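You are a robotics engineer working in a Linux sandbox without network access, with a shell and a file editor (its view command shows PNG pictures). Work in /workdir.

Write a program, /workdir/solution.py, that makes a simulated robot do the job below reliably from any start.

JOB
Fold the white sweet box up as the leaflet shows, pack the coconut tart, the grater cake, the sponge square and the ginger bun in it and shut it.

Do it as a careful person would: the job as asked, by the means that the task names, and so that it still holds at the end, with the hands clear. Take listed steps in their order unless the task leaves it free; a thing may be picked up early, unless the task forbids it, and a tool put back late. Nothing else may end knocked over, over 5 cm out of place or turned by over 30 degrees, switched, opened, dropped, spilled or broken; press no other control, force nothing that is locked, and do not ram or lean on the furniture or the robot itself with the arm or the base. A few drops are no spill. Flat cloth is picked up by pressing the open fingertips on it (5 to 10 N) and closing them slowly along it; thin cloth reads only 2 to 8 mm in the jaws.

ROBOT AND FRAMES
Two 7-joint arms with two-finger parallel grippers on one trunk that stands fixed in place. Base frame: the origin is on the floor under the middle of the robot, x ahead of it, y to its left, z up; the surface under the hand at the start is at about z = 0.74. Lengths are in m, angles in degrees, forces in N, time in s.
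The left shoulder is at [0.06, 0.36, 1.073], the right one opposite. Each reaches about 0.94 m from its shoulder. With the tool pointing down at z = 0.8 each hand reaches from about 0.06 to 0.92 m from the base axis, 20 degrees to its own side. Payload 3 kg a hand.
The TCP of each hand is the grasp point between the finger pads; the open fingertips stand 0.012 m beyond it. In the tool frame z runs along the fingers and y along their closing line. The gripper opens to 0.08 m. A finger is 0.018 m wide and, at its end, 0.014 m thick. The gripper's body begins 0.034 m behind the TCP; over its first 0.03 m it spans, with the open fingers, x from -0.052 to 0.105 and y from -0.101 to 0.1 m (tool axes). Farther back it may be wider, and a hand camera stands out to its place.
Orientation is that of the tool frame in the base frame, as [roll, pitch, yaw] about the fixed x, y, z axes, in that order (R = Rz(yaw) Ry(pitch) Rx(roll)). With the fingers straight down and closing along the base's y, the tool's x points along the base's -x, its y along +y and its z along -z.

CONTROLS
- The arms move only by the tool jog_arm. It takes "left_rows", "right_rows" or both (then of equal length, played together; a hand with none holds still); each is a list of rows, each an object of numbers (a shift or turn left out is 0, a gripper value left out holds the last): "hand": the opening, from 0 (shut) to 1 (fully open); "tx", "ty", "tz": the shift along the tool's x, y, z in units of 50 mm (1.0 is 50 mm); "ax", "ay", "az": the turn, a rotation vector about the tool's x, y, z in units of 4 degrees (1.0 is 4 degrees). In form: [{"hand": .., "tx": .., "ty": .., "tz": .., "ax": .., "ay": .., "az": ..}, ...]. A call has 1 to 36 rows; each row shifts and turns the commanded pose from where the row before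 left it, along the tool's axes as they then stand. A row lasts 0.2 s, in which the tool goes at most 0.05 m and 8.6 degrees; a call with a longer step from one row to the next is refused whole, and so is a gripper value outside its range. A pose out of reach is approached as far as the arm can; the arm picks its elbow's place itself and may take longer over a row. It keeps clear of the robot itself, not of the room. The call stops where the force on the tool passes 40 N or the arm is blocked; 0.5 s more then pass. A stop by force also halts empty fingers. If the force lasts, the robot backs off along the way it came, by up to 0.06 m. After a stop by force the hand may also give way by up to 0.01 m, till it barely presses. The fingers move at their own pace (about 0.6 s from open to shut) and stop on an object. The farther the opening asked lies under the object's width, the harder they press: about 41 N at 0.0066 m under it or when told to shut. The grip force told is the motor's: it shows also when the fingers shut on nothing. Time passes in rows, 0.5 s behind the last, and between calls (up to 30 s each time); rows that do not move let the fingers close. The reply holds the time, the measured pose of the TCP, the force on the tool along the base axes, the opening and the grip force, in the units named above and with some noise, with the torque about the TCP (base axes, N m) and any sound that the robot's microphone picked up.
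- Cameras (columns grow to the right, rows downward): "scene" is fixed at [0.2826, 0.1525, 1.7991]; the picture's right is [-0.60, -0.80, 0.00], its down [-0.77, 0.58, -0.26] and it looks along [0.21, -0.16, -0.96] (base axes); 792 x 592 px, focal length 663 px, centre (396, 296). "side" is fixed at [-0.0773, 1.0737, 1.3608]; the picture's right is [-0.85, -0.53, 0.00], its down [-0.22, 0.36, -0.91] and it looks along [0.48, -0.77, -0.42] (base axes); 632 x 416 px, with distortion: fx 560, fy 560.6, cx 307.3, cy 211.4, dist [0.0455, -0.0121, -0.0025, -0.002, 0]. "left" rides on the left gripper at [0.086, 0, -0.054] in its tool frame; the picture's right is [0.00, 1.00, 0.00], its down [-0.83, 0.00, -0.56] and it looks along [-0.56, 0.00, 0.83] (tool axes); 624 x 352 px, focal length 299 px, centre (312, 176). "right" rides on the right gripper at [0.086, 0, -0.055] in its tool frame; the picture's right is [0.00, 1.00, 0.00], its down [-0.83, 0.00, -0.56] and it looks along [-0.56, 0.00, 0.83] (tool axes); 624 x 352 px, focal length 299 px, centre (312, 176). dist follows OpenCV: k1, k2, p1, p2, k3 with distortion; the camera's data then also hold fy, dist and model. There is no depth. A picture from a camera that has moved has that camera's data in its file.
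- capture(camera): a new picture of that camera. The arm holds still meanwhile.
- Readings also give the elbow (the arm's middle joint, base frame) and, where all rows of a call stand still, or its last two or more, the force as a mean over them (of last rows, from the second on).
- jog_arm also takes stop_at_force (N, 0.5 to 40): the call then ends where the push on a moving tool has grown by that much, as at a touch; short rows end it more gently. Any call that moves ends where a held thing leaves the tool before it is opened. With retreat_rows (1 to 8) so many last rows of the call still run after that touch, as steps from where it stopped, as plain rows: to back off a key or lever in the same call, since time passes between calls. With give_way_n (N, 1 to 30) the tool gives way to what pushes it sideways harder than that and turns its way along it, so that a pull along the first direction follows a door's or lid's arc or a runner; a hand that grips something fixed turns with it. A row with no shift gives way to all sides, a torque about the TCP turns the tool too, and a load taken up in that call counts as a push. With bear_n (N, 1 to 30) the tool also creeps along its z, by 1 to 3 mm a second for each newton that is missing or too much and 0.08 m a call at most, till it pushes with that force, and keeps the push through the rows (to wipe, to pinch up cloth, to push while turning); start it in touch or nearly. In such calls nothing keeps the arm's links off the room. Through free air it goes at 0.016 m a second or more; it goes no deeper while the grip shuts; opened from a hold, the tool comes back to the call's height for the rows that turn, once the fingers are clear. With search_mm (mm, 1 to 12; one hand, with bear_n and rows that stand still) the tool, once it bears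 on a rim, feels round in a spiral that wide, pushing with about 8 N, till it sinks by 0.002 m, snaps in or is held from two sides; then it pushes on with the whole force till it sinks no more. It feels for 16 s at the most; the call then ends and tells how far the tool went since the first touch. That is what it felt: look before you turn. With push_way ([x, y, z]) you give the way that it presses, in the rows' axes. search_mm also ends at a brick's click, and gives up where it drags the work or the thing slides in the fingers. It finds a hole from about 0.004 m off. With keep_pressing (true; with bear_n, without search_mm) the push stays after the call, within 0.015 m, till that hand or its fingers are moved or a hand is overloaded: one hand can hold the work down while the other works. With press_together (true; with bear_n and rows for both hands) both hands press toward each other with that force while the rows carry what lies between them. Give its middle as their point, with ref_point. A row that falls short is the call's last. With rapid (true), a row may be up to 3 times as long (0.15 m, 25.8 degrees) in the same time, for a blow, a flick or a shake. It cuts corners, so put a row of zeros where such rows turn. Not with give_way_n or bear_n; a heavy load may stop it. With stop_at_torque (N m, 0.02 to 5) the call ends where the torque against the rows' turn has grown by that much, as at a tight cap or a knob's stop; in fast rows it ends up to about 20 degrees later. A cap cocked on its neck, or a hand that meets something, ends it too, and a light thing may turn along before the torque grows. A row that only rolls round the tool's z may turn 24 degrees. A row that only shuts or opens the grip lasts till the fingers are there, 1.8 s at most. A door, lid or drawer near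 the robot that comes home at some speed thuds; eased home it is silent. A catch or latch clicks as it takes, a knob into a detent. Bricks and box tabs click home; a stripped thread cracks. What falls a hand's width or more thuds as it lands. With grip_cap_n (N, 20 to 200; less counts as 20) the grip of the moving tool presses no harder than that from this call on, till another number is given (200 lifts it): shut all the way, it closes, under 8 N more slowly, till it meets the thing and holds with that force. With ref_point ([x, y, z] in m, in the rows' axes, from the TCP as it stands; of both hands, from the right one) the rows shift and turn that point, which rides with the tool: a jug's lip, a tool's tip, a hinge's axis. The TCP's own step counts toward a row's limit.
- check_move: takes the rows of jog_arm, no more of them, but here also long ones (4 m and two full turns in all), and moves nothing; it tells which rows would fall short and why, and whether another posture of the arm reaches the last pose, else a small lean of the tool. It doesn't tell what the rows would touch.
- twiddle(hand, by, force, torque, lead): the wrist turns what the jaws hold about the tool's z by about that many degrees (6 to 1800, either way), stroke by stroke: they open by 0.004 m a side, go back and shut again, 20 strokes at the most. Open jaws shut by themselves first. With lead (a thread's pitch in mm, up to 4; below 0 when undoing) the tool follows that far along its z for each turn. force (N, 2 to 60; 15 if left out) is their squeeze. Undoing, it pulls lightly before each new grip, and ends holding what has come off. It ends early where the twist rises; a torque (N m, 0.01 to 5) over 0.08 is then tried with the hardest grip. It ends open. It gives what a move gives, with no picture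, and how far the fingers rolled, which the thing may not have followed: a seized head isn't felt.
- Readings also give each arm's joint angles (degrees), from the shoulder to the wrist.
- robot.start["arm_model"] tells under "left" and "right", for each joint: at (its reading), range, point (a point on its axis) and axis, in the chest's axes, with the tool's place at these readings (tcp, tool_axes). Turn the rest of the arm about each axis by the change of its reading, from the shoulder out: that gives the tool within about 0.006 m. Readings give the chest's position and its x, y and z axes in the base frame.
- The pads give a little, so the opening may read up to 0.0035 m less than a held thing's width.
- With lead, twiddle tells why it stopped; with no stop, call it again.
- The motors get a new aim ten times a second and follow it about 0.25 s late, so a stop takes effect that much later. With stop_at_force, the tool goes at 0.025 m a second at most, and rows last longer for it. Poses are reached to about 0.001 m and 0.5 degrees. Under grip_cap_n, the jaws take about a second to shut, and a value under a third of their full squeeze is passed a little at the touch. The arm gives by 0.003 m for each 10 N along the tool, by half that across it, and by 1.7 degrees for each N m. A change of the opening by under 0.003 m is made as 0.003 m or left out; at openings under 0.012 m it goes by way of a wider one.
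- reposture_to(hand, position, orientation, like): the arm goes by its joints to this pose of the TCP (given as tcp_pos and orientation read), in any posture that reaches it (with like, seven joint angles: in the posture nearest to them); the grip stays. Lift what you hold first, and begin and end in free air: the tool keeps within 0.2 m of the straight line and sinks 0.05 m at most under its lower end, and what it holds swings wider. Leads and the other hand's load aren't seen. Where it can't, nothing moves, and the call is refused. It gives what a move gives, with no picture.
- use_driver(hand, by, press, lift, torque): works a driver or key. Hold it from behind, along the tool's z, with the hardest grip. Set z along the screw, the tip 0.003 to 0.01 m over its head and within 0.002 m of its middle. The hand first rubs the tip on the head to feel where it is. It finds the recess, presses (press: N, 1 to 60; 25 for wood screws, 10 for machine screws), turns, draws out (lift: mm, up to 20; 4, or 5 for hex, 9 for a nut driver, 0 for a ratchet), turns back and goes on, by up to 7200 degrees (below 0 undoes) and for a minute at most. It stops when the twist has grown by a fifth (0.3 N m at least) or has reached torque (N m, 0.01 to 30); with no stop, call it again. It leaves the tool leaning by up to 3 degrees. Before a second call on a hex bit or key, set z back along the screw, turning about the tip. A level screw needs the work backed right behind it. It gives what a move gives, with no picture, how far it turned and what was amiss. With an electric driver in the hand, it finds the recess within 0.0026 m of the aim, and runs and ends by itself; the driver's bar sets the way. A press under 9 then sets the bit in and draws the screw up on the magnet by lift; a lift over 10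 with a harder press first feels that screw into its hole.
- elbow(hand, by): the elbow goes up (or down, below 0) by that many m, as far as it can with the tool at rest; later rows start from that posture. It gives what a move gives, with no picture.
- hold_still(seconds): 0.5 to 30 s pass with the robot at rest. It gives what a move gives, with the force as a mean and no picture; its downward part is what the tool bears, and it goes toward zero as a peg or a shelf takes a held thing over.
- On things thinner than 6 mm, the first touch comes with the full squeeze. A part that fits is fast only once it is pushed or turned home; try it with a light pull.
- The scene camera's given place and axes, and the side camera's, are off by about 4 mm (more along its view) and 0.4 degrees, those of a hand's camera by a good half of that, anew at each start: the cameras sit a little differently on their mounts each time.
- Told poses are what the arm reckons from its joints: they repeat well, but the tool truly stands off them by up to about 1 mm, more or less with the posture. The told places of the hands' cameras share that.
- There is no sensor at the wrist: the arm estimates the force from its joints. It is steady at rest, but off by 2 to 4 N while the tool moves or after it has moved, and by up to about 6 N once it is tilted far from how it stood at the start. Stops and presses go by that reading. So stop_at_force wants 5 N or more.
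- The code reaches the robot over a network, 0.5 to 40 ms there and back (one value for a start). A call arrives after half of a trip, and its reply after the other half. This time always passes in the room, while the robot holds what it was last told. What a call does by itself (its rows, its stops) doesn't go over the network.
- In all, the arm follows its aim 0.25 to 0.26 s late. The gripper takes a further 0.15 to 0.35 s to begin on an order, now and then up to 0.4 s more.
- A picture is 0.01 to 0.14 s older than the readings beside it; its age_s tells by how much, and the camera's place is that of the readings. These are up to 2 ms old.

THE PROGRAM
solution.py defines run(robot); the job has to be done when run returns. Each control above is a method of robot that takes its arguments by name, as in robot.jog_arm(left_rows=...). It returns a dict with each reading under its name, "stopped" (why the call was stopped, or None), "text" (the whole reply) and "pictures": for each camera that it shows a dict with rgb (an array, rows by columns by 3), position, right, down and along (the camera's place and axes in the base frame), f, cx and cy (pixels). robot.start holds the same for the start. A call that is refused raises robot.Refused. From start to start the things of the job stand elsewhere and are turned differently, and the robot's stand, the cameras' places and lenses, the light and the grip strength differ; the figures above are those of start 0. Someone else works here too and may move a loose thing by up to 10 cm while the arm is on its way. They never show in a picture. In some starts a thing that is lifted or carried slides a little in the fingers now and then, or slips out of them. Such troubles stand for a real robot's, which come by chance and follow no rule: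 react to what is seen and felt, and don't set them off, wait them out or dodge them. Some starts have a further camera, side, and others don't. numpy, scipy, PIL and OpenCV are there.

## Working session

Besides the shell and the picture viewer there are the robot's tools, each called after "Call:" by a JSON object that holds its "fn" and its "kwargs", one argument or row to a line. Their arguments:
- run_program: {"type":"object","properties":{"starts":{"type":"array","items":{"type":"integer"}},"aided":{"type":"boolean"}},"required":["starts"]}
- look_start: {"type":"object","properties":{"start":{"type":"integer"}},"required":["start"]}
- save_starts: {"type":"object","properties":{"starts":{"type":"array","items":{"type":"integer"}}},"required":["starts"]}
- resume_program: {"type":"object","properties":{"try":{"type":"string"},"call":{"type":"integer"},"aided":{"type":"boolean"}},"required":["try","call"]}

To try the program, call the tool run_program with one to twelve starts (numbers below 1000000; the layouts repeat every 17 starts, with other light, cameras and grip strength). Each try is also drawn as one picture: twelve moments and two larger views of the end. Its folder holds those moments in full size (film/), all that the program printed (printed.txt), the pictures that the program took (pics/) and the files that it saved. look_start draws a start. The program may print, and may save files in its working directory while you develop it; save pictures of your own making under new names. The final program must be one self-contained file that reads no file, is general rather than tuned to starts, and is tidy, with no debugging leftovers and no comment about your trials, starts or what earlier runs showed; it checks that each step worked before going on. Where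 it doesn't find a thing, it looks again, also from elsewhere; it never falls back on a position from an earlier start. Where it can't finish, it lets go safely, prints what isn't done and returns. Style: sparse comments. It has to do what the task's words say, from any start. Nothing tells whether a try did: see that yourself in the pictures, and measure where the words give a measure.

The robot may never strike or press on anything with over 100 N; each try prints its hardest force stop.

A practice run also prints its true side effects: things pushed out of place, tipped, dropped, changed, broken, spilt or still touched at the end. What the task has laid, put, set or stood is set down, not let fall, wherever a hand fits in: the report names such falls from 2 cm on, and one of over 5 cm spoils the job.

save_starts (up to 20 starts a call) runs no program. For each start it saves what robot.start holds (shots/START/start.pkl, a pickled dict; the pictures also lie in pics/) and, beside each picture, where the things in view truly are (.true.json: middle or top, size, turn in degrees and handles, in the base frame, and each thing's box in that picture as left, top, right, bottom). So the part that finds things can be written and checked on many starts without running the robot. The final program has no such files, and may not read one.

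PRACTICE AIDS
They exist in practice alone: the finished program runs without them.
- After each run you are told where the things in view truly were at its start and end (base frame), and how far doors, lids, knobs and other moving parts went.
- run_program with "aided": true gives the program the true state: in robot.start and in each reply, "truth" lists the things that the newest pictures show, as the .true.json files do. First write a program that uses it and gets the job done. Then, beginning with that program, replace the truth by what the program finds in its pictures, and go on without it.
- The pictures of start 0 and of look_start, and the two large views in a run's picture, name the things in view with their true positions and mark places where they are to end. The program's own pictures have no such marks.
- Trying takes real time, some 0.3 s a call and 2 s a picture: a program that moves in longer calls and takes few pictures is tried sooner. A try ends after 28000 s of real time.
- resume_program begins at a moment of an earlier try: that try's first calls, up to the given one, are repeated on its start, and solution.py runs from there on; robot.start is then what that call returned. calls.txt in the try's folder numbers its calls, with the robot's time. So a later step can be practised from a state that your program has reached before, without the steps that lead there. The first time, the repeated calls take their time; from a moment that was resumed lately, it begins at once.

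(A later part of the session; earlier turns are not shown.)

Call:
{"fn": "run_program", "kwargs": {
  "starts": [107,110,111,112,113,114,115,116,117,118,121,124]
}}

```text
start 107: the program ran to its end; ended at 974 s after 726 calls; force stops 0; side effects: none; picture: runs/172_start107/film.png
truly, at the start (base frame, m): white sweet box middle [0.615, 0.233, 0.741], turned -31.0 degrees; coconut tart middle [0.789, -0.262, 0.762], turned 23.0 degrees; white sweet box inside top [0.616, 0.235, 0.743], turned -31.0 degrees; grater cake middle [0.757, -0.187, 0.762], turned 27.0 degrees; sponge square middle [0.725, -0.111, 0.762], turned 18.0 degrees; ginger bun middle [0.693, -0.036, 0.762], turned 23.0 degrees; white sweet box back wall middle [0.672, 0.329, 0.741], turned to -0.0 degrees (shut 90.0, open 0.0); white sweet box left back ear middle [0.581, 0.383, 0.741], turned to 0.0 degrees (shut 90.0, open 0.0); white sweet box left side middle [0.524, 0.288, 0.741], turned to 0.0 degrees (shut 90.0, open 0.0); white sweet box right back ear middle [0.763, 0.274, 0.741], turned to 0.0 degrees (shut 90.0, open 0.0); white sweet box lid middle [0.727, 0.42, 0.741], turned to 0.0 degrees (shut 90.0, open 0.0); white sweet box right side middle [0.706, 0.179, 0.741], turned to 0.0 degrees (shut 90.0, open 0.0); white sweet box left lid wing middle [0.646, 0.472, 0.741], turned to 0.0 degrees (shut 90.0, open 0.0); white sweet box front wall middle [0.558, 0.138, 0.741], turned to -0.0 degrees (shut 90.0, open 0.0); white sweet box left front ear middle [0.466, 0.191, 0.741], turned to -0.0 degrees (shut 90.0, open 0.0); white sweet box right lid wing middle [0.811, 0.373, 0.741], turned to 0.0 degrees (shut 90.0, open 0.0)
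truly, at the end (base frame, m): white sweet box middle [0.559, 0.116, 0.741], turned 21.0 degrees; coconut tart middle [0.578, 0.163, 0.753], turned 89.0 degrees; white sweet box inside top [0.558, 0.118, 0.743], turned 21.0 degrees; grater cake middle [0.511, 0.139, 0.753], turned 155.0 degrees; sponge square middle [0.603, 0.096, 0.753], turned 66.0 degrees; ginger bun middle [0.538, 0.072, 0.753], turned 88.0 degrees
truly, parts that move: white sweet box back wall turns from 90 (shut) to 0 (open) degrees: -0 at the start, -1 to 90.5 on the way, 90.5 at the end; white sweet box left back ear turns from 90 (shut) to 0 (open) degrees: 0 at the start, -33.7 to 155.6 on the way, 90 at the end; white sweet box left side turns from 90 (shut) to 0 (open) degrees: 0 at the start, -0.1 to 149.8 on the way, 89.4 at the end; white sweet box right back ear turns from 90 (shut) to 0 (open) degrees: 0 at the start, -26.7 to 154.9 on the way, 90 at the end; white sweet box lid turns from 90 (shut) to 0 (open) degrees: 0 at the start, -4.1 to 91.4 on the way, 91.4 at the end; white sweet box right side turns from 90 (shut) to 0 (open) degrees: 0 at the start, 0 to 147.6 on the way, 88.8 at the end; white sweet box left lid wing turns from 90 (shut) to 0 (open) degrees: 0 at the start, 0 to 121.1 on the way, 87.8 at the end; white sweet box front wall turns from 90 (shut) to 0 (open) degrees: -0 at the start, -0.2 to 90.5 on the way, 89.5 at the end
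Done.

start 110: the program ran to its end; ended at 962 s after 722 calls; force stops 0; side effects: none; picture: runs/172_start110/film.png
truly, at the start (base frame, m): white sweet box middle [0.594, 0.172, 0.741], turned 26.0 degrees; coconut tart middle [0.608, -0.134, 0.762], turned -78.0 degrees; white sweet box inside top [0.594, 0.173, 0.743], turned 26.0 degrees; grater cake middle [0.688, -0.117, 0.762], turned -74.0 degrees; sponge square middle [0.768, -0.1, 0.762], turned -83.0 degrees; ginger bun middle [0.848, -0.083, 0.762], turned -78.0 degrees; white sweet box left back ear middle [0.45, 0.225, 0.741], turned to 0.0 degrees (shut 90.0, open 0.0); white sweet box back wall middle [0.545, 0.272, 0.741], turned to -0.0 degrees (shut 90.0, open 0.0); white sweet box left lid wing middle [0.411, 0.328, 0.741], turned to 0.0 degrees (shut 90.0, open 0.0); white sweet box lid middle [0.499, 0.367, 0.741], turned to 0.0 degrees (shut 90.0, open 0.0); white sweet box left side middle [0.499, 0.125, 0.741], turned to 0.0 degrees (shut 90.0, open 0.0); cooling board middle [0.728, -0.108, 0.746], turned -78.0 degrees; white sweet box right back ear middle [0.641, 0.318, 0.741], turned to 0.0 degrees (shut 90.0, open 0.0); white sweet box right lid wing middle [0.583, 0.412, 0.741], turned to 0.0 degrees (shut 90.0, open 0.0); white sweet box lid flap middle [0.454, 0.458, 0.741], turned to 0.0 degrees (shut 90.0, open 0.0); white sweet box right side middle [0.69, 0.219, 0.741], turned to -0.0 degrees (shut 90.0, open 0.0)
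truly, at the end (base frame, m): white sweet box middle [0.562, 0.115, 0.741], turned 21.0 degrees; coconut tart middle [0.583, 0.161, 0.753], turned -13.0 degrees; white sweet box inside top [0.562, 0.116, 0.743], turned 21.0 degrees; grater cake middle [0.519, 0.137, 0.753], turned 66.0 degrees; sponge square middle [0.609, 0.096, 0.753], turned 65.0 degrees; ginger bun middle [0.543, 0.071, 0.753], turned 176.0 degrees
truly, parts that move: white sweet box left back ear turns from 90 (shut) to 0 (open) degrees: 0 at the start, -36 to 154 on the way, 90 at the end; white sweet box back wall turns from 90 (shut) to 0 (open) degrees: -0 at the start, -1 to 90.4 on the way, 90.4 at the end; white sweet box left lid wing turns from 90 (shut) to 0 (open) degrees: 0 at the start, 0 to 121.8 on the way, 87.8 at the end; white sweet box lid turns from 90 (shut) to 0 (open) degrees: 0 at the start, -8.7 to 90.9 on the way, 90.9 at the end; white sweet box left side turns from 90 (shut) to 0 (open) degrees: 0 at the start, 0 to 150.4 on the way, 89.3 at the end; white sweet box right back ear turns from 90 (shut) to 0 (open) degrees: 0 at the start, -25.4 to 154.4 on the way, 90 at the end; white sweet box right lid wing turns from 90 (shut) to 0 (open) degrees: 0 at the start, 0 to 121.1 on the way, 87.8 at the end; white sweet box lid flap turns from 90 (shut) to 0 (open) degrees: 0 at the start, -13.9 to 172 on the way, 100 at the end
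Done.

start 111: the program ran to its end; ended at 947 s after 708 calls; force stops 0; side effects: none; picture: runs/172_start111/film.png
truly, at the start (base frame, m): white sweet box middle [0.636, 0.156, 0.741], turned 10.0 degrees; coconut tart middle [0.817, -0.266, 0.762], turned 109.0 degrees; white sweet box inside top [0.636, 0.158, 0.743], turned 10.0 degrees; grater cake middle [0.74, -0.294, 0.762], turned 113.0 degrees; sponge square middle [0.663, -0.321, 0.762], turned 104.0 degrees; ginger bun middle [0.585, -0.348, 0.762], turned 109.0 degrees; white sweet box back wall middle [0.617, 0.266, 0.741], turned to -0.0 degrees (shut 90.0, open 0.0); white sweet box left back ear middle [0.512, 0.247, 0.741], turned to 0.0 degrees (shut 90.0, open 0.0); white sweet box left side middle [0.532, 0.138, 0.741], turned to 0.0 degrees (shut 90.0, open 0.0); white sweet box right back ear middle [0.721, 0.284, 0.741], turned to 0.0 degrees (shut 90.0, open 0.0); white sweet box right side middle [0.741, 0.175, 0.741], turned to 0.0 degrees (shut 90.0, open 0.0); white sweet box lid middle [0.598, 0.37, 0.741], turned to 0.0 degrees (shut 90.0, open 0.0); white sweet box front wall middle [0.656, 0.047, 0.741], turned to -0.0 degrees (shut 90.0, open 0.0); white sweet box left lid wing middle [0.503, 0.357, 0.741], turned to 0.0 degrees (shut 90.0, open 0.0); white sweet box right lid wing middle [0.692, 0.39, 0.741], turned to 0.0 degrees (shut 90.0, open 0.0); white sweet box wall top middle [0.66, 0.019, 0.741], turned to -0.0 degrees (shut 90.0, open 0.0)
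truly, at the end (base frame, m): white sweet box middle [0.561, 0.115, 0.741], turned 21.0 degrees; coconut tart middle [0.581, 0.162, 0.753], turned 175.0 degrees; white sweet box inside top [0.56, 0.116, 0.743], turned 21.0 degrees; grater cake middle [0.517, 0.137, 0.753], turned -114.0 degrees; sponge square middle [0.606, 0.095, 0.753], turned -115.0 degrees; ginger bun middle [0.54, 0.072, 0.753], turned 175.0 degrees
truly, parts that move: white sweet box back wall turns from 90 (shut) to 0 (open) degrees: -0 at the start, -0.9 to 89.9 on the way, 89.9 at the end; white sweet box left back ear turns from 90 (shut) to 0 (open) degrees: 0 at the start, -32.7 to 154.7 on the way, 90 at the end; white sweet box left side turns from 90 (shut) to 0 (open) degrees: 0 at the start, -0.1 to 149.5 on the way, 89.3 at the end; white sweet box right back ear turns from 90 (shut) to 0 (open) degrees: 0 at the start, -28 to 154.9 on the way, 89.6 at the end; white sweet box right side turns from 90 (shut) to 0 (open) degrees: 0 at the start, 0 to 148.4 on the way, 89.3 at the end; white sweet box lid turns from 90 (shut) to 0 (open) degrees: 0 at the start, -5.2 to 90.7 on the way, 90.7 at the end; white sweet box front wall turns from 90 (shut) to 0 (open) degrees: -0 at the start, -0.2 to 90.5 on the way, 89.5 at the end; white sweet box left lid wing turns from 90 (shut) to 0 (open) degrees: 0 at the start, 0 to 121.3 on the way, 87.8 at the end
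Done.

start 112: the program ran to its end; ended at 970 s after 721 calls; force stops 0; side effects: none; picture: runs/172_start112/film.png
truly, at the start (base frame, m): white sweet box middle [0.635, 0.219, 0.741], turned 5.0 degrees; coconut tart middle [0.633, -0.254, 0.762], turned -23.0 degrees; white sweet box inside top [0.635, 0.22, 0.743], turned 5.0 degrees; grater cake middle [0.665, -0.178, 0.762], turned -19.0 degrees; sponge square middle [0.698, -0.103, 0.762], turned -28.0 degrees; ginger bun middle [0.73, -0.027, 0.762], turned -23.0 degrees; white sweet box left side middle [0.529, 0.209, 0.741], turned to 0.0 degrees (shut 90.0, open 0.0); white sweet box left front ear middle [0.539, 0.097, 0.741], turned to -0.0 degrees (shut 90.0, open 0.0); white sweet box front wall middle [0.645, 0.108, 0.741], turned to -0.0 degrees (shut 90.0, open 0.0); white sweet box left back ear middle [0.52, 0.32, 0.741], turned to 0.0 degrees (shut 90.0, open 0.0); cooling board middle [0.681, -0.14, 0.746], turned -23.0 degrees; white sweet box wall top middle [0.647, 0.08, 0.741], turned to -0.0 degrees (shut 90.0, open 0.0); white sweet box inner wall middle [0.649, 0.053, 0.741], turned to 0.0 degrees (shut 90.0, open 0.0); white sweet box back wall middle [0.625, 0.329, 0.741], turned to -0.0 degrees (shut 90.0, open 0.0); white sweet box right side middle [0.741, 0.228, 0.741], turned to 0.0 degrees (shut 90.0, open 0.0); white sweet box right front ear middle [0.75, 0.116, 0.741], turned to -0.0 degrees (shut 90.0, open 0.0)
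truly, at the end (base frame, m): white sweet box middle [0.562, 0.115, 0.741], turned 20.0 degrees; coconut tart middle [0.582, 0.161, 0.753], turned 42.0 degrees; white sweet box inside top [0.561, 0.117, 0.743], turned 20.0 degrees; grater cake middle [0.517, 0.138, 0.753], turned 155.0 degrees; sponge square middle [0.607, 0.094, 0.753], turned 65.0 degrees; ginger bun middle [0.54, 0.07, 0.753], turned 42.0 degrees
truly, parts that move: white sweet box left side turns from 90 (shut) to 0 (open) degrees: 0 at the start, -0.1 to 149.7 on the way, 89.3 at the end; white sweet box left front ear turns from 90 (shut) to 0 (open) degrees: -0 at the start, -32.6 to 115.5 on the way, 89.6 at the end; white sweet box front wall turns from 90 (shut) to 0 (open) degrees: -0 at the start, -0.2 to 90.5 on the way, 89.5 at the end; white sweet box left back ear turns from 90 (shut) to 0 (open) degrees: 0 at the start, -33.1 to 155.2 on the way, 90 at the end; white sweet box wall top turns from 90 (shut) to 0 (open) degrees: -0 at the start, -0.1 to 98.2 on the way, 80.5 at the end; white sweet box inner wall turns from 90 (shut) to 0 (open) degrees: 0 at the start, 0 to 109.5 on the way, 98.5 at the end; white sweet box back wall turns from 90 (shut) to 0 (open) degrees: -0 at the start, -0.7 to 90.4 on the way, 90.4 at the end; white sweet box right side turns from 90 (shut) to 0 (open) degrees: 0 at the start, 0 to 148.6 on the way, 89.3 at the end
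Done.

start 113: the program ran to its end; ended at 980 s after 733 calls; force stops 0; side effects: none; picture: runs/172_start113/film.png
truly, at the start (base frame, m): white sweet box middle [0.574, 0.115, 0.741], turned 11.0 degrees; coconut tart middle [0.527, -0.385, 0.762], turned -12.0 degrees; white sweet box inside top [0.573, 0.116, 0.743], turned 11.0 degrees; grater cake middle [0.544, -0.305, 0.762], turned -8.0 degrees; sponge square middle [0.562, -0.225, 0.762], turned -17.0 degrees; ginger bun middle [0.579, -0.145, 0.762], turned -12.0 degrees; white sweet box left side middle [0.469, 0.094, 0.741], turned to 0.0 degrees (shut 90.0, open 0.0); white sweet box left front ear middle [0.491, -0.016, 0.741], turned to -0.0 degrees (shut 90.0, open 0.0); white sweet box front wall middle [0.595, 0.005, 0.741], turned to -0.0 degrees (shut 90.0, open 0.0); white sweet box wall top middle [0.6, -0.022, 0.741], turned to -0.0 degrees (shut 90.0, open 0.0); white sweet box inner wall middle [0.606, -0.049, 0.741], turned to 0.0 degrees (shut 90.0, open 0.0); white sweet box left back ear middle [0.448, 0.203, 0.741], turned to 0.0 degrees (shut 90.0, open 0.0); cooling board middle [0.553, -0.265, 0.746], turned -12.0 degrees; white sweet box back wall middle [0.552, 0.224, 0.741], turned to -0.0 degrees (shut 90.0, open 0.0); white sweet box right side middle [0.678, 0.135, 0.741], turned to 0.0 degrees (shut 90.0, open 0.0); white sweet box right front ear middle [0.699, 0.025, 0.741], turned to -0.0 degrees (shut 90.0, open 0.0)
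truly, at the end (base frame, m): white sweet box middle [0.562, 0.118, 0.741], turned 20.0 degrees; coconut tart middle [0.582, 0.164, 0.753], turned 8.0 degrees; white sweet box inside top [0.562, 0.12, 0.743], turned 20.0 degrees; grater cake middle [0.516, 0.141, 0.753], turned 155.0 degrees; sponge square middle [0.605, 0.099, 0.753], turned 155.0 degrees; ginger bun middle [0.542, 0.076, 0.753], turned 52.0 degrees
truly, parts that move: white sweet box left side turns from 90 (shut) to 0 (open) degrees: 0 at the start, -0.1 to 149.6 on the way, 89.4 at the end; white sweet box left front ear turns from 90 (shut) to 0 (open) degrees: -0 at the start, -32.5 to 120.8 on the way, 89.6 at the end; white sweet box front wall turns from 90 (shut) to 0 (open) degrees: -0 at the start, -0.2 to 92.7 on the way, 89.5 at the end; white sweet box wall top turns from 90 (shut) to 0 (open) degrees: -0 at the start, -0.1 to 98.2 on the way, 80.5 at the end; white sweet box inner wall turns from 90 (shut) to 0 (open) degrees: 0 at the start, 0 to 111.3 on the way, 98.5 at the end; white sweet box left back ear turns from 90 (shut) to 0 (open) degrees: 0 at the start, -33 to 155 on the way, 90 at the end; white sweet box back wall turns from 90 (shut) to 0 (open) degrees: -0 at the start, -0.8 to 90.5 on the way, 90.5 at the end; white sweet box right side turns from 90 (shut) to 0 (open) degrees: 0 at the start, 0 to 148.4 on the way, 89.4 at the end
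Done.

start 114: the program ran to its end; ended at 1002 s after 751 calls; force stops 0; side effects: none; picture: runs/172_start114/film.png
truly, at the start (base frame, m): white sweet box middle [0.57, 0.195, 0.741], turned 19.0 degrees; coconut tart middle [0.632, -0.202, 0.762], turned 55.0 degrees; white sweet box inside top [0.569, 0.197, 0.743], turned 19.0 degrees; grater cake middle [0.565, -0.155, 0.762], turned 59.0 degrees; sponge square middle [0.498, -0.108, 0.762], turned 50.0 degrees; ginger bun middle [0.43, -0.061, 0.762], turned 55.0 degrees; cooling board middle [0.531, -0.131, 0.746], turned 55.0 degrees; white sweet box right side middle [0.67, 0.23, 0.741], turned to 0.0 degrees (shut 90.0, open 0.0); white sweet box back wall middle [0.533, 0.3, 0.741], turned to -0.0 degrees (shut 90.0, open 0.0); white sweet box left side middle [0.47, 0.16, 0.741], turned to 0.0 degrees (shut 90.0, open 0.0); white sweet box front wall middle [0.607, 0.09, 0.741], turned to -0.0 degrees (shut 90.0, open 0.0); white sweet box wall top middle [0.616, 0.064, 0.741], turned to -0.0 degrees (shut 90.0, open 0.0); white sweet box right back ear middle [0.633, 0.335, 0.741], turned to 0.0 degrees (shut 90.0, open 0.0); white sweet box left back ear middle [0.433, 0.264, 0.741], turned to 0.0 degrees (shut 90.0, open 0.0); white sweet box right front ear middle [0.707, 0.124, 0.741], turned to -0.0 degrees (shut 90.0, open 0.0); white sweet box left front ear middle [0.507, 0.054, 0.741], turned to -0.0 degrees (shut 90.0, open 0.0)
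truly, at the end (base frame, m): white sweet box middle [0.563, 0.114, 0.741], turned 19.0 degrees; coconut tart middle [0.585, 0.16, 0.753], turned 120.0 degrees; white sweet box inside top [0.562, 0.116, 0.743], turned 19.0 degrees; grater cake middle [0.518, 0.137, 0.753], turned 154.0 degrees; sponge square middle [0.607, 0.094, 0.753], turned 64.0 degrees; ginger bun middle [0.542, 0.07, 0.753], turned 120.0 degrees
truly, parts that move: white sweet box right side turns from 90 (shut) to 0 (open) degrees: 0 at the start, -0.1 to 151.6 on the way, 89.3 at the end; white sweet box back wall turns from 90 (shut) to 0 (open) degrees: -0 at the start, -1 to 90.5 on the way, 90.5 at the end; white sweet box left side turns from 90 (shut) to 0 (open) degrees: 0 at the start, -0.1 to 151.4 on the way, 89.3 at the end; white sweet box front wall turns from 90 (shut) to 0 (open) degrees: -0 at the start, -0.1 to 90.3 on the way, 89.5 at the end; white sweet box wall top turns from 90 (shut) to 0 (open) degrees: -0 at the start, -0.1 to 98.8 on the way, 83 at the end; white sweet box right back ear turns from 90 (shut) to 0 (open) degrees: 0 at the start, -40.3 to 154.8 on the way, 90 at the end; white sweet box left back ear turns from 90 (shut) to 0 (open) degrees: 0 at the start, -39.9 to 154.8 on the way, 90 at the end; white sweet box right front ear turns from 90 (shut) to 0 (open) degrees: -0 at the start, -39.8 to 109.2 on the way, 89.6 at the end
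Done.

start 115: the program ran to its end; ended at 970 s after 718 calls; force stops 0; side effects: none; picture: runs/172_start115/film.png
truly, at the start (base frame, m): white sweet box middle [0.597, 0.219, 0.741], turned 11.0 degrees; coconut tart middle [0.592, -0.166, 0.762], turned -83.0 degrees; white sweet box inside top [0.597, 0.22, 0.743], turned 11.0 degrees; grater cake middle [0.674, -0.156, 0.762], turned -79.0 degrees; sponge square middle [0.755, -0.147, 0.762], turned -88.0 degrees; ginger bun middle [0.837, -0.137, 0.762], turned -83.0 degrees; white sweet box right side middle [0.702, 0.239, 0.741], turned to 0.0 degrees (shut 90.0, open 0.0); white sweet box front wall middle [0.619, 0.11, 0.741], turned to -0.0 degrees (shut 90.0, open 0.0); white sweet box back wall middle [0.576, 0.328, 0.741], turned to -0.0 degrees (shut 90.0, open 0.0); white sweet box right front ear middle [0.723, 0.129, 0.741], turned to -0.0 degrees (shut 90.0, open 0.0); white sweet box left side middle [0.493, 0.198, 0.741], turned to 0.0 degrees (shut 90.0, open 0.0); white sweet box wall top middle [0.624, 0.082, 0.741], turned to -0.0 degrees (shut 90.0, open 0.0); white sweet box right back ear middle [0.68, 0.348, 0.741], turned to 0.0 degrees (shut 90.0, open 0.0); white sweet box inner wall middle [0.63, 0.055, 0.741], turned to 0.0 degrees (shut 90.0, open 0.0); white sweet box left front ear middle [0.515, 0.088, 0.741], turned to -0.0 degrees (shut 90.0, open 0.0); white sweet box left back ear middle [0.472, 0.307, 0.741], turned to 0.0 degrees (shut 90.0, open 0.0)
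truly, at the end (base frame, m): white sweet box middle [0.562, 0.115, 0.741], turned 20.0 degrees; coconut tart middle [0.582, 0.161, 0.753], turned -18.0 degrees; white sweet box inside top [0.561, 0.117, 0.743], turned 20.0 degrees; grater cake middle [0.518, 0.137, 0.753], turned 65.0 degrees; sponge square middle [0.608, 0.095, 0.753], turned 65.0 degrees; ginger bun middle [0.541, 0.07, 0.753], turned 165.0 degrees
truly, parts that move: white sweet box right side turns from 90 (shut) to 0 (open) degrees: 0 at the start, 0 to 148.6 on the way, 89.3 at the end; white sweet box front wall turns from 90 (shut) to 0 (open) degrees: -0 at the start, -0.1 to 90.4 on the way, 89.5 at the end; white sweet box back wall turns from 90 (shut) to 0 (open) degrees: -0 at the start, -1.2 to 90.5 on the way, 90.5 at the end; white sweet box right front ear turns from 90 (shut) to 0 (open) degrees: -0 at the start, -28.6 to 113.8 on the way, 89.6 at the end; white sweet box left side turns from 90 (shut) to 0 (open) degrees: 0 at the start, -0.1 to 150.2 on the way, 89.3 at the end; white sweet box wall top turns from 90 (shut) to 0 (open) degrees: -0 at the start, -0.1 to 100.4 on the way, 82.8 at the end; white sweet box right back ear turns from 90 (shut) to 0 (open) degrees: 0 at the start, -29.1 to 154.2 on the way, 90 at the end; white sweet box inner wall turns from 90 (shut) to 0 (open) degrees: 0 at the start, -4.2 to 109 on the way, 96.3 at the end
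Done.

start 116: the program ran to its end; ended at 971 s after 720 calls; force stops 0; side effects: none; picture: runs/172_start116/film.png
truly, at the start (base frame, m): white sweet box middle [0.564, 0.172, 0.741], turned 41.0 degrees; coconut tart middle [0.489, -0.228, 0.762], turned -61.0 degrees; white sweet box inside top [0.563, 0.173, 0.743], turned 41.0 degrees; grater cake middle [0.561, -0.188, 0.762], turned -57.0 degrees; sponge square middle [0.633, -0.148, 0.762], turned -66.0 degrees; ginger bun middle [0.705, -0.108, 0.762], turned -61.0 degrees; white sweet box back wall middle [0.491, 0.256, 0.741], turned to -0.0 degrees (shut 90.0, open 0.0); white sweet box right back ear middle [0.572, 0.325, 0.741], turned to 0.0 degrees (shut 90.0, open 0.0); white sweet box right side middle [0.645, 0.241, 0.741], turned to -0.0 degrees (shut 90.0, open 0.0); white sweet box left back ear middle [0.412, 0.186, 0.741], turned to 0.0 degrees (shut 90.0, open 0.0); white sweet box left side middle [0.484, 0.102, 0.741], turned to 0.0 degrees (shut 90.0, open 0.0); white sweet box lid middle [0.422, 0.336, 0.741], turned to -0.0 degrees (shut 90.0, open 0.0); cooling board middle [0.597, -0.168, 0.746], turned -61.0 degrees; white sweet box front wall middle [0.637, 0.087, 0.741], turned to -0.0 degrees (shut 90.0, open 0.0); white sweet box right lid wing middle [0.493, 0.401, 0.741], turned to 0.0 degrees (shut 90.0, open 0.0); white sweet box right front ear middle [0.718, 0.155, 0.741], turned to -0.0 degrees (shut 90.0, open 0.0)
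truly, at the end (base frame, m): white sweet box middle [0.563, 0.116, 0.741], turned 20.0 degrees; coconut tart middle [0.584, 0.162, 0.753], turned -40.0 degrees; white sweet box inside top [0.563, 0.118, 0.743], turned 20.0 degrees; grater cake middle [0.52, 0.138, 0.753], turned 65.0 degrees; sponge square middle [0.61, 0.095, 0.753], turned 65.0 degrees; ginger bun middle [0.543, 0.071, 0.753], turned 3.0 degrees
truly, parts that move: white sweet box back wall turns from 90 (shut) to 0 (open) degrees: -0 at the start, -1.2 to 90.5 on the way, 90.5 at the end; white sweet box right back ear turns from 90 (shut) to 0 (open) degrees: 0 at the start, -31.3 to 155 on the way, 90 at the end; white sweet box right side turns from 90 (shut) to 0 (open) degrees: -0 at the start, -0 to 149.2 on the way, 89.3 at the end; white sweet box left back ear turns from 90 (shut) to 0 (open) degrees: 0 at the start, -37 to 154.4 on the way, 90 at the end; white sweet box left side turns from 90 (shut) to 0 (open) degrees: 0 at the start, 0 to 150.7 on the way, 89.3 at the end; white sweet box lid turns from 90 (shut) to 0 (open) degrees: -0 at the start, -4.1 to 91 on the way, 91 at the end; white sweet box front wall turns from 90 (shut) to 0 (open) degrees: -0 at the start, -0.1 to 90.3 on the way, 89.5 at the end; white sweet box right lid wing turns from 90 (shut) to 0 (open) degrees: 0 at the start, 0 to 120.6 on the way, 87.8 at the end
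Done.

start 117: the program ran to its end; ended at 990 s after 731 calls; force stops 0; side effects: none; picture: runs/172_start117/film.png
truly, at the start (base frame, m): white sweet box middle [0.601, 0.178, 0.741], turned -2.0 degrees; coconut tart middle [0.558, -0.089, 0.762], turned -103.0 degrees; white sweet box inside top [0.601, 0.18, 0.743], turned -2.0 degrees; grater cake middle [0.638, -0.107, 0.762], turned -99.0 degrees; sponge square middle [0.718, -0.125, 0.762], turned -108.0 degrees; ginger bun middle [0.798, -0.143, 0.762], turned -103.0 degrees; white sweet box left side middle [0.495, 0.181, 0.741], turned to 0.0 degrees (shut 90.0, open 0.0); white sweet box left front ear middle [0.492, 0.069, 0.741], turned to -0.0 degrees (shut 90.0, open 0.0); white sweet box front wall middle [0.598, 0.067, 0.741], turned to -0.0 degrees (shut 90.0, open 0.0); cooling board middle [0.678, -0.116, 0.746], turned -103.0 degrees; white sweet box wall top middle [0.597, 0.039, 0.741], turned to -0.0 degrees (shut 90.0, open 0.0); white sweet box left back ear middle [0.498, 0.292, 0.741], turned to 0.0 degrees (shut 90.0, open 0.0); white sweet box inner wall middle [0.596, 0.012, 0.741], turned to 0.0 degrees (shut 90.0, open 0.0); white sweet box back wall middle [0.604, 0.29, 0.741], turned to -0.0 degrees (shut 90.0, open 0.0); white sweet box right side middle [0.707, 0.175, 0.741], turned to 0.0 degrees (shut 90.0, open 0.0); white sweet box right front ear middle [0.704, 0.063, 0.741], turned to -0.0 degrees (shut 90.0, open 0.0)
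truly, at the end (base frame, m): white sweet box middle [0.564, 0.116, 0.741], turned 20.0 degrees; coconut tart middle [0.584, 0.163, 0.753], turned -38.0 degrees; white sweet box inside top [0.563, 0.118, 0.743], turned 20.0 degrees; grater cake middle [0.52, 0.138, 0.753], turned 65.0 degrees; sponge square middle [0.609, 0.098, 0.753], turned 65.0 degrees; ginger bun middle [0.543, 0.073, 0.753], turned -37.0 degrees
truly, parts that move: white sweet box left side turns from 90 (shut) to 0 (open) degrees: 0 at the start, -0.1 to 149.7 on the way, 89.3 at the end; white sweet box left front ear turns from 90 (shut) to 0 (open) degrees: -0 at the start, -32.8 to 112.4 on the way, 89.6 at the end; white sweet box front wall turns from 90 (shut) to 0 (open) degrees: -0 at the start, -0.1 to 90.2 on the way, 89.5 at the end; white sweet box wall top turns from 90 (shut) to 0 (open) degrees: -0 at the start, -0.1 to 100.3 on the way, 81.1 at the end; white sweet box left back ear turns from 90 (shut) to 0 (open) degrees: 0 at the start, -33.3 to 154.6 on the way, 90 at the end; white sweet box inner wall turns from 90 (shut) to 0 (open) degrees: 0 at the start, -3.9 to 110.7 on the way, 98 at the end; white sweet box back wall turns from 90 (shut) to 0 (open) degrees: -0 at the start, -1.4 to 90.3 on the way, 90.3 at the end; white sweet box right side turns from 90 (shut) to 0 (open) degrees: 0 at the start, 0 to 148.4 on the way, 89.3 at the end
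Done.

start 118: the program ran to its end; ended at 1022 s after 756 calls; force stops 0; side effects: none; picture: runs/172_start118/film.png
truly, at the start (base frame, m): white sweet box middle [0.609, 0.234, 0.741], turned -19.0 degrees; coconut tart middle [0.732, -0.286, 0.762], turned -14.0 degrees; white sweet box inside top [0.61, 0.236, 0.743], turned -19.0 degrees; grater cake middle [0.752, -0.207, 0.762], turned -10.0 degrees; sponge square middle [0.772, -0.127, 0.762], turned -19.0 degrees; ginger bun middle [0.792, -0.048, 0.762], turned -14.0 degrees; white sweet box left side middle [0.509, 0.269, 0.741], turned to 0.0 degrees (shut 90.0, open 0.0); cooling board middle [0.762, -0.167, 0.746], turned -14.0 degrees; white sweet box left front ear middle [0.472, 0.163, 0.741], turned to -0.0 degrees (shut 90.0, open 0.0); white sweet box left back ear middle [0.546, 0.373, 0.741], turned to 0.0 degrees (shut 90.0, open 0.0); white sweet box front wall middle [0.572, 0.129, 0.741], turned to -0.0 degrees (shut 90.0, open 0.0); white sweet box back wall middle [0.646, 0.339, 0.741], turned to -0.0 degrees (shut 90.0, open 0.0); white sweet box wall top middle [0.563, 0.103, 0.741], turned to -0.0 degrees (shut 90.0, open 0.0); white sweet box inner wall middle [0.554, 0.077, 0.741], turned to 0.0 degrees (shut 90.0, open 0.0); white sweet box right side middle [0.709, 0.199, 0.741], turned to 0.0 degrees (shut 90.0, open 0.0); white sweet box left lid wing middle [0.591, 0.474, 0.741], turned to 0.0 degrees (shut 90.0, open 0.0)
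truly, at the end (base frame, m): white sweet box middle [0.59, 0.117, 0.741], turned 8.0 degrees; coconut tart middle [0.618, 0.157, 0.753], turned 39.0 degrees; white sweet box inside top [0.59, 0.119, 0.743], turned 8.0 degrees; grater cake middle [0.55, 0.148, 0.753], turned 143.0 degrees; sponge square middle [0.628, 0.087, 0.753], turned 143.0 degrees; ginger bun middle [0.56, 0.079, 0.753], turned -138.0 degrees
truly, parts that move: white sweet box left side turns from 90 (shut) to 0 (open) degrees: 0 at the start, -0.1 to 149.5 on the way, 89.3 at the end; white sweet box left front ear turns from 90 (shut) to 0 (open) degrees: -0 at the start, -32.1 to 111.5 on the way, 89.6 at the end; white sweet box left back ear turns from 90 (shut) to 0 (open) degrees: 0 at the start, -32.6 to 155.7 on the way, 90 at the end; white sweet box front wall turns from 90 (shut) to 0 (open) degrees: -0 at the start, -0.3 to 90.3 on the way, 89.5 at the end; white sweet box back wall turns from 90 (shut) to 0 (open) degrees: -0 at the start, -1.1 to 90.3 on the way, 90.3 at the end; white sweet box wall top turns from 90 (shut) to 0 (open) degrees: -0 at the start, -0.1 to 100.6 on the way, 81.4 at the end; white sweet box inner wall turns from 90 (shut) to 0 (open) degrees: 0 at the start, -4 to 109.3 on the way, 97.7 at the end; white sweet box right side turns from 90 (shut) to 0 (open) degrees: 0 at the start, 0 to 148.4 on the way, 88.8 at the end
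Done.

start 121: the program ran to its end; ended at 943 s after 707 calls; force stops 0; side effects: none; picture: runs/172_start121/film.png
truly, at the start (base frame, m): white sweet box middle [0.517, 0.191, 0.741], turned 50.0 degrees; coconut tart middle [0.457, -0.146, 0.762], turned -87.0 degrees; white sweet box inside top [0.516, 0.192, 0.743], turned 50.0 degrees; grater cake middle [0.539, -0.142, 0.762], turned -83.0 degrees; sponge square middle [0.621, -0.139, 0.762], turned -92.0 degrees; ginger bun middle [0.703, -0.135, 0.762], turned -87.0 degrees; cooling board middle [0.58, -0.14, 0.746], turned -87.0 degrees; white sweet box front wall middle [0.603, 0.119, 0.741], turned to -0.0 degrees (shut 90.0, open 0.0); white sweet box right side middle [0.585, 0.272, 0.741], turned to -0.0 degrees (shut 90.0, open 0.0); white sweet box right front ear middle [0.672, 0.2, 0.741], turned to -0.0 degrees (shut 90.0, open 0.0); white sweet box wall top middle [0.624, 0.102, 0.741], turned to -0.0 degrees (shut 90.0, open 0.0); white sweet box inner wall middle [0.646, 0.084, 0.741], turned to 0.0 degrees (shut 90.0, open 0.0); white sweet box left side middle [0.449, 0.109, 0.741], turned to 0.0 degrees (shut 90.0, open 0.0); white sweet box left front ear middle [0.536, 0.037, 0.741], turned to -0.0 degrees (shut 90.0, open 0.0); white sweet box back wall middle [0.432, 0.262, 0.741], turned to -0.0 degrees (shut 90.0, open 0.0); white sweet box right back ear middle [0.5, 0.343, 0.741], turned to 0.0 degrees (shut 90.0, open 0.0)
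truly, at the end (base frame, m): white sweet box middle [0.563, 0.116, 0.741], turned 20.0 degrees; coconut tart middle [0.583, 0.163, 0.753], turned -22.0 degrees; white sweet box inside top [0.562, 0.118, 0.743], turned 20.0 degrees; grater cake middle [0.52, 0.137, 0.753], turned 66.0 degrees; sponge square middle [0.61, 0.096, 0.753], turned 66.0 degrees; ginger bun middle [0.543, 0.071, 0.753], turned -22.0 degrees
truly, parts that move: white sweet box front wall turns from 90 (shut) to 0 (open) degrees: -0 at the start, -0.2 to 90.5 on the way, 89.5 at the end; white sweet box right side turns from 90 (shut) to 0 (open) degrees: -0 at the start, -0 to 148.9 on the way, 89.3 at the end; white sweet box right front ear turns from 90 (shut) to 0 (open) degrees: -0 at the start, -29.5 to 115 on the way, 89.6 at the end; white sweet box wall top turns from 90 (shut) to 0 (open) degrees: -0 at the start, -0.1 to 98.3 on the way, 83.1 at the end; white sweet box inner wall turns from 90 (shut) to 0 (open) degrees: 0 at the start, 0 to 103.4 on the way, 96 at the end; white sweet box left side turns from 90 (shut) to 0 (open) degrees: 0 at the start, 0 to 149.9 on the way, 89.3 at the end; white sweet box left front ear turns from 90 (shut) to 0 (open) degrees: -0 at the start, -33.7 to 114.9 on the way, 89.6 at the end; white sweet box back wall turns from 90 (shut) to 0 (open) degrees: -0 at the start, -1 to 90.5 on the way, 90.5 at the end
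Done.

start 124: the program ran to its end; ended at 989 s after 727 calls; force stops 0; side effects: none; picture: runs/172_start124/film.png
truly, at the start (base frame, m): white sweet box middle [0.615, 0.233, 0.741], turned -31.0 degrees; coconut tart middle [0.789, -0.263, 0.762], turned 23.0 degrees; white sweet box inside top [0.616, 0.235, 0.743], turned -31.0 degrees; grater cake middle [0.757, -0.187, 0.762], turned 27.0 degrees; sponge square middle [0.725, -0.112, 0.762], turned 18.0 degrees; ginger bun middle [0.693, -0.036, 0.762], turned 23.0 degrees; white sweet box left side middle [0.524, 0.288, 0.741], turned to 0.0 degrees (shut 90.0, open 0.0); white sweet box back wall middle [0.672, 0.329, 0.741], turned to -0.0 degrees (shut 90.0, open 0.0); white sweet box left back ear middle [0.581, 0.383, 0.741], turned to 0.0 degrees (shut 90.0, open 0.0); white sweet box right side middle [0.706, 0.179, 0.741], turned to 0.0 degrees (shut 90.0, open 0.0); white sweet box front wall middle [0.558, 0.138, 0.741], turned to -0.0 degrees (shut 90.0, open 0.0); white sweet box left front ear middle [0.466, 0.191, 0.741], turned to -0.0 degrees (shut 90.0, open 0.0); white sweet box right back ear middle [0.763, 0.274, 0.741], turned to 0.0 degrees (shut 90.0, open 0.0); white sweet box lid middle [0.727, 0.42, 0.741], turned to 0.0 degrees (shut 90.0, open 0.0); white sweet box left lid wing middle [0.646, 0.472, 0.741], turned to 0.0 degrees (shut 90.0, open 0.0); white sweet box wall top middle [0.544, 0.114, 0.741], turned to -0.0 degrees (shut 90.0, open 0.0)
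truly, at the end (base frame, m): white sweet box middle [0.563, 0.117, 0.741], turned 20.0 degrees; coconut tart middle [0.583, 0.163, 0.753], turned 88.0 degrees; white sweet box inside top [0.562, 0.119, 0.743], turned 20.0 degrees; grater cake middle [0.518, 0.139, 0.753], turned 155.0 degrees; sponge square middle [0.608, 0.097, 0.753], turned 65.0 degrees; ginger bun middle [0.543, 0.073, 0.753], turned 88.0 degrees
truly, parts that move: white sweet box left side turns from 90 (shut) to 0 (open) degrees: 0 at the start, -0.1 to 149.4 on the way, 89.3 at the end; white sweet box back wall turns from 90 (shut) to 0 (open) degrees: -0 at the start, -1 to 90.5 on the way, 90.5 at the end; white sweet box left back ear turns from 90 (shut) to 0 (open) degrees: 0 at the start, -32 to 155.2 on the way, 90 at the end; white sweet box right side turns from 90 (shut) to 0 (open) degrees: 0 at the start, 0 to 148.9 on the way, 89.3 at the end; white sweet box front wall turns from 90 (shut) to 0 (open) degrees: -0 at the start, -0.2 to 90.5 on the way, 89.5 at the end; white sweet box left front ear turns from 90 (shut) to 0 (open) degrees: -0 at the start, -31.5 to 117.5 on the way, 89.6 at the end; white sweet box right back ear turns from 90 (shut) to 0 (open) degrees: 0 at the start, -29.9 to 154.7 on the way, 90 at the end; white sweet box lid turns from 90 (shut) to 0 (open) degrees: 0 at the start, -5.7 to 90.8 on the way, 90.8 at the end
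Done.
```

```bash
cd /workdir && cat src/ends.py && python src/ends.py 172
```

```text
import sys,glob,cv2,numpy as np
ims=[]
for d in sorted(glob.glob(f'/workdir/runs/{sys.argv[1]}_*')):
    f=sorted([p for p in glob.glob(d+'/pics/*.png') if 'scene' not in p and 'side' not in p.split('/')[-1]],key=lambda p:int(p.split('/')[-1].split('_')[0]))[-1]
    im=cv2.imread(f); h,w=im.shape[:2]; im=cv2.resize(im[int(h*.12):int(h*.85),int(w*.25):int(w*.75)],(340,280))
    cv2.putText(im,d.split('start')[-1],(4,20),0,.7,(0,255,255),2); ims.append(im)
while len(ims)%4: ims.append(ims[0]*0)
cv2.imwrite('/tmp/m.png',np.vstack([np.hstack(ims[i:i+4]) for i in range(0,len(ims),4)]))
```

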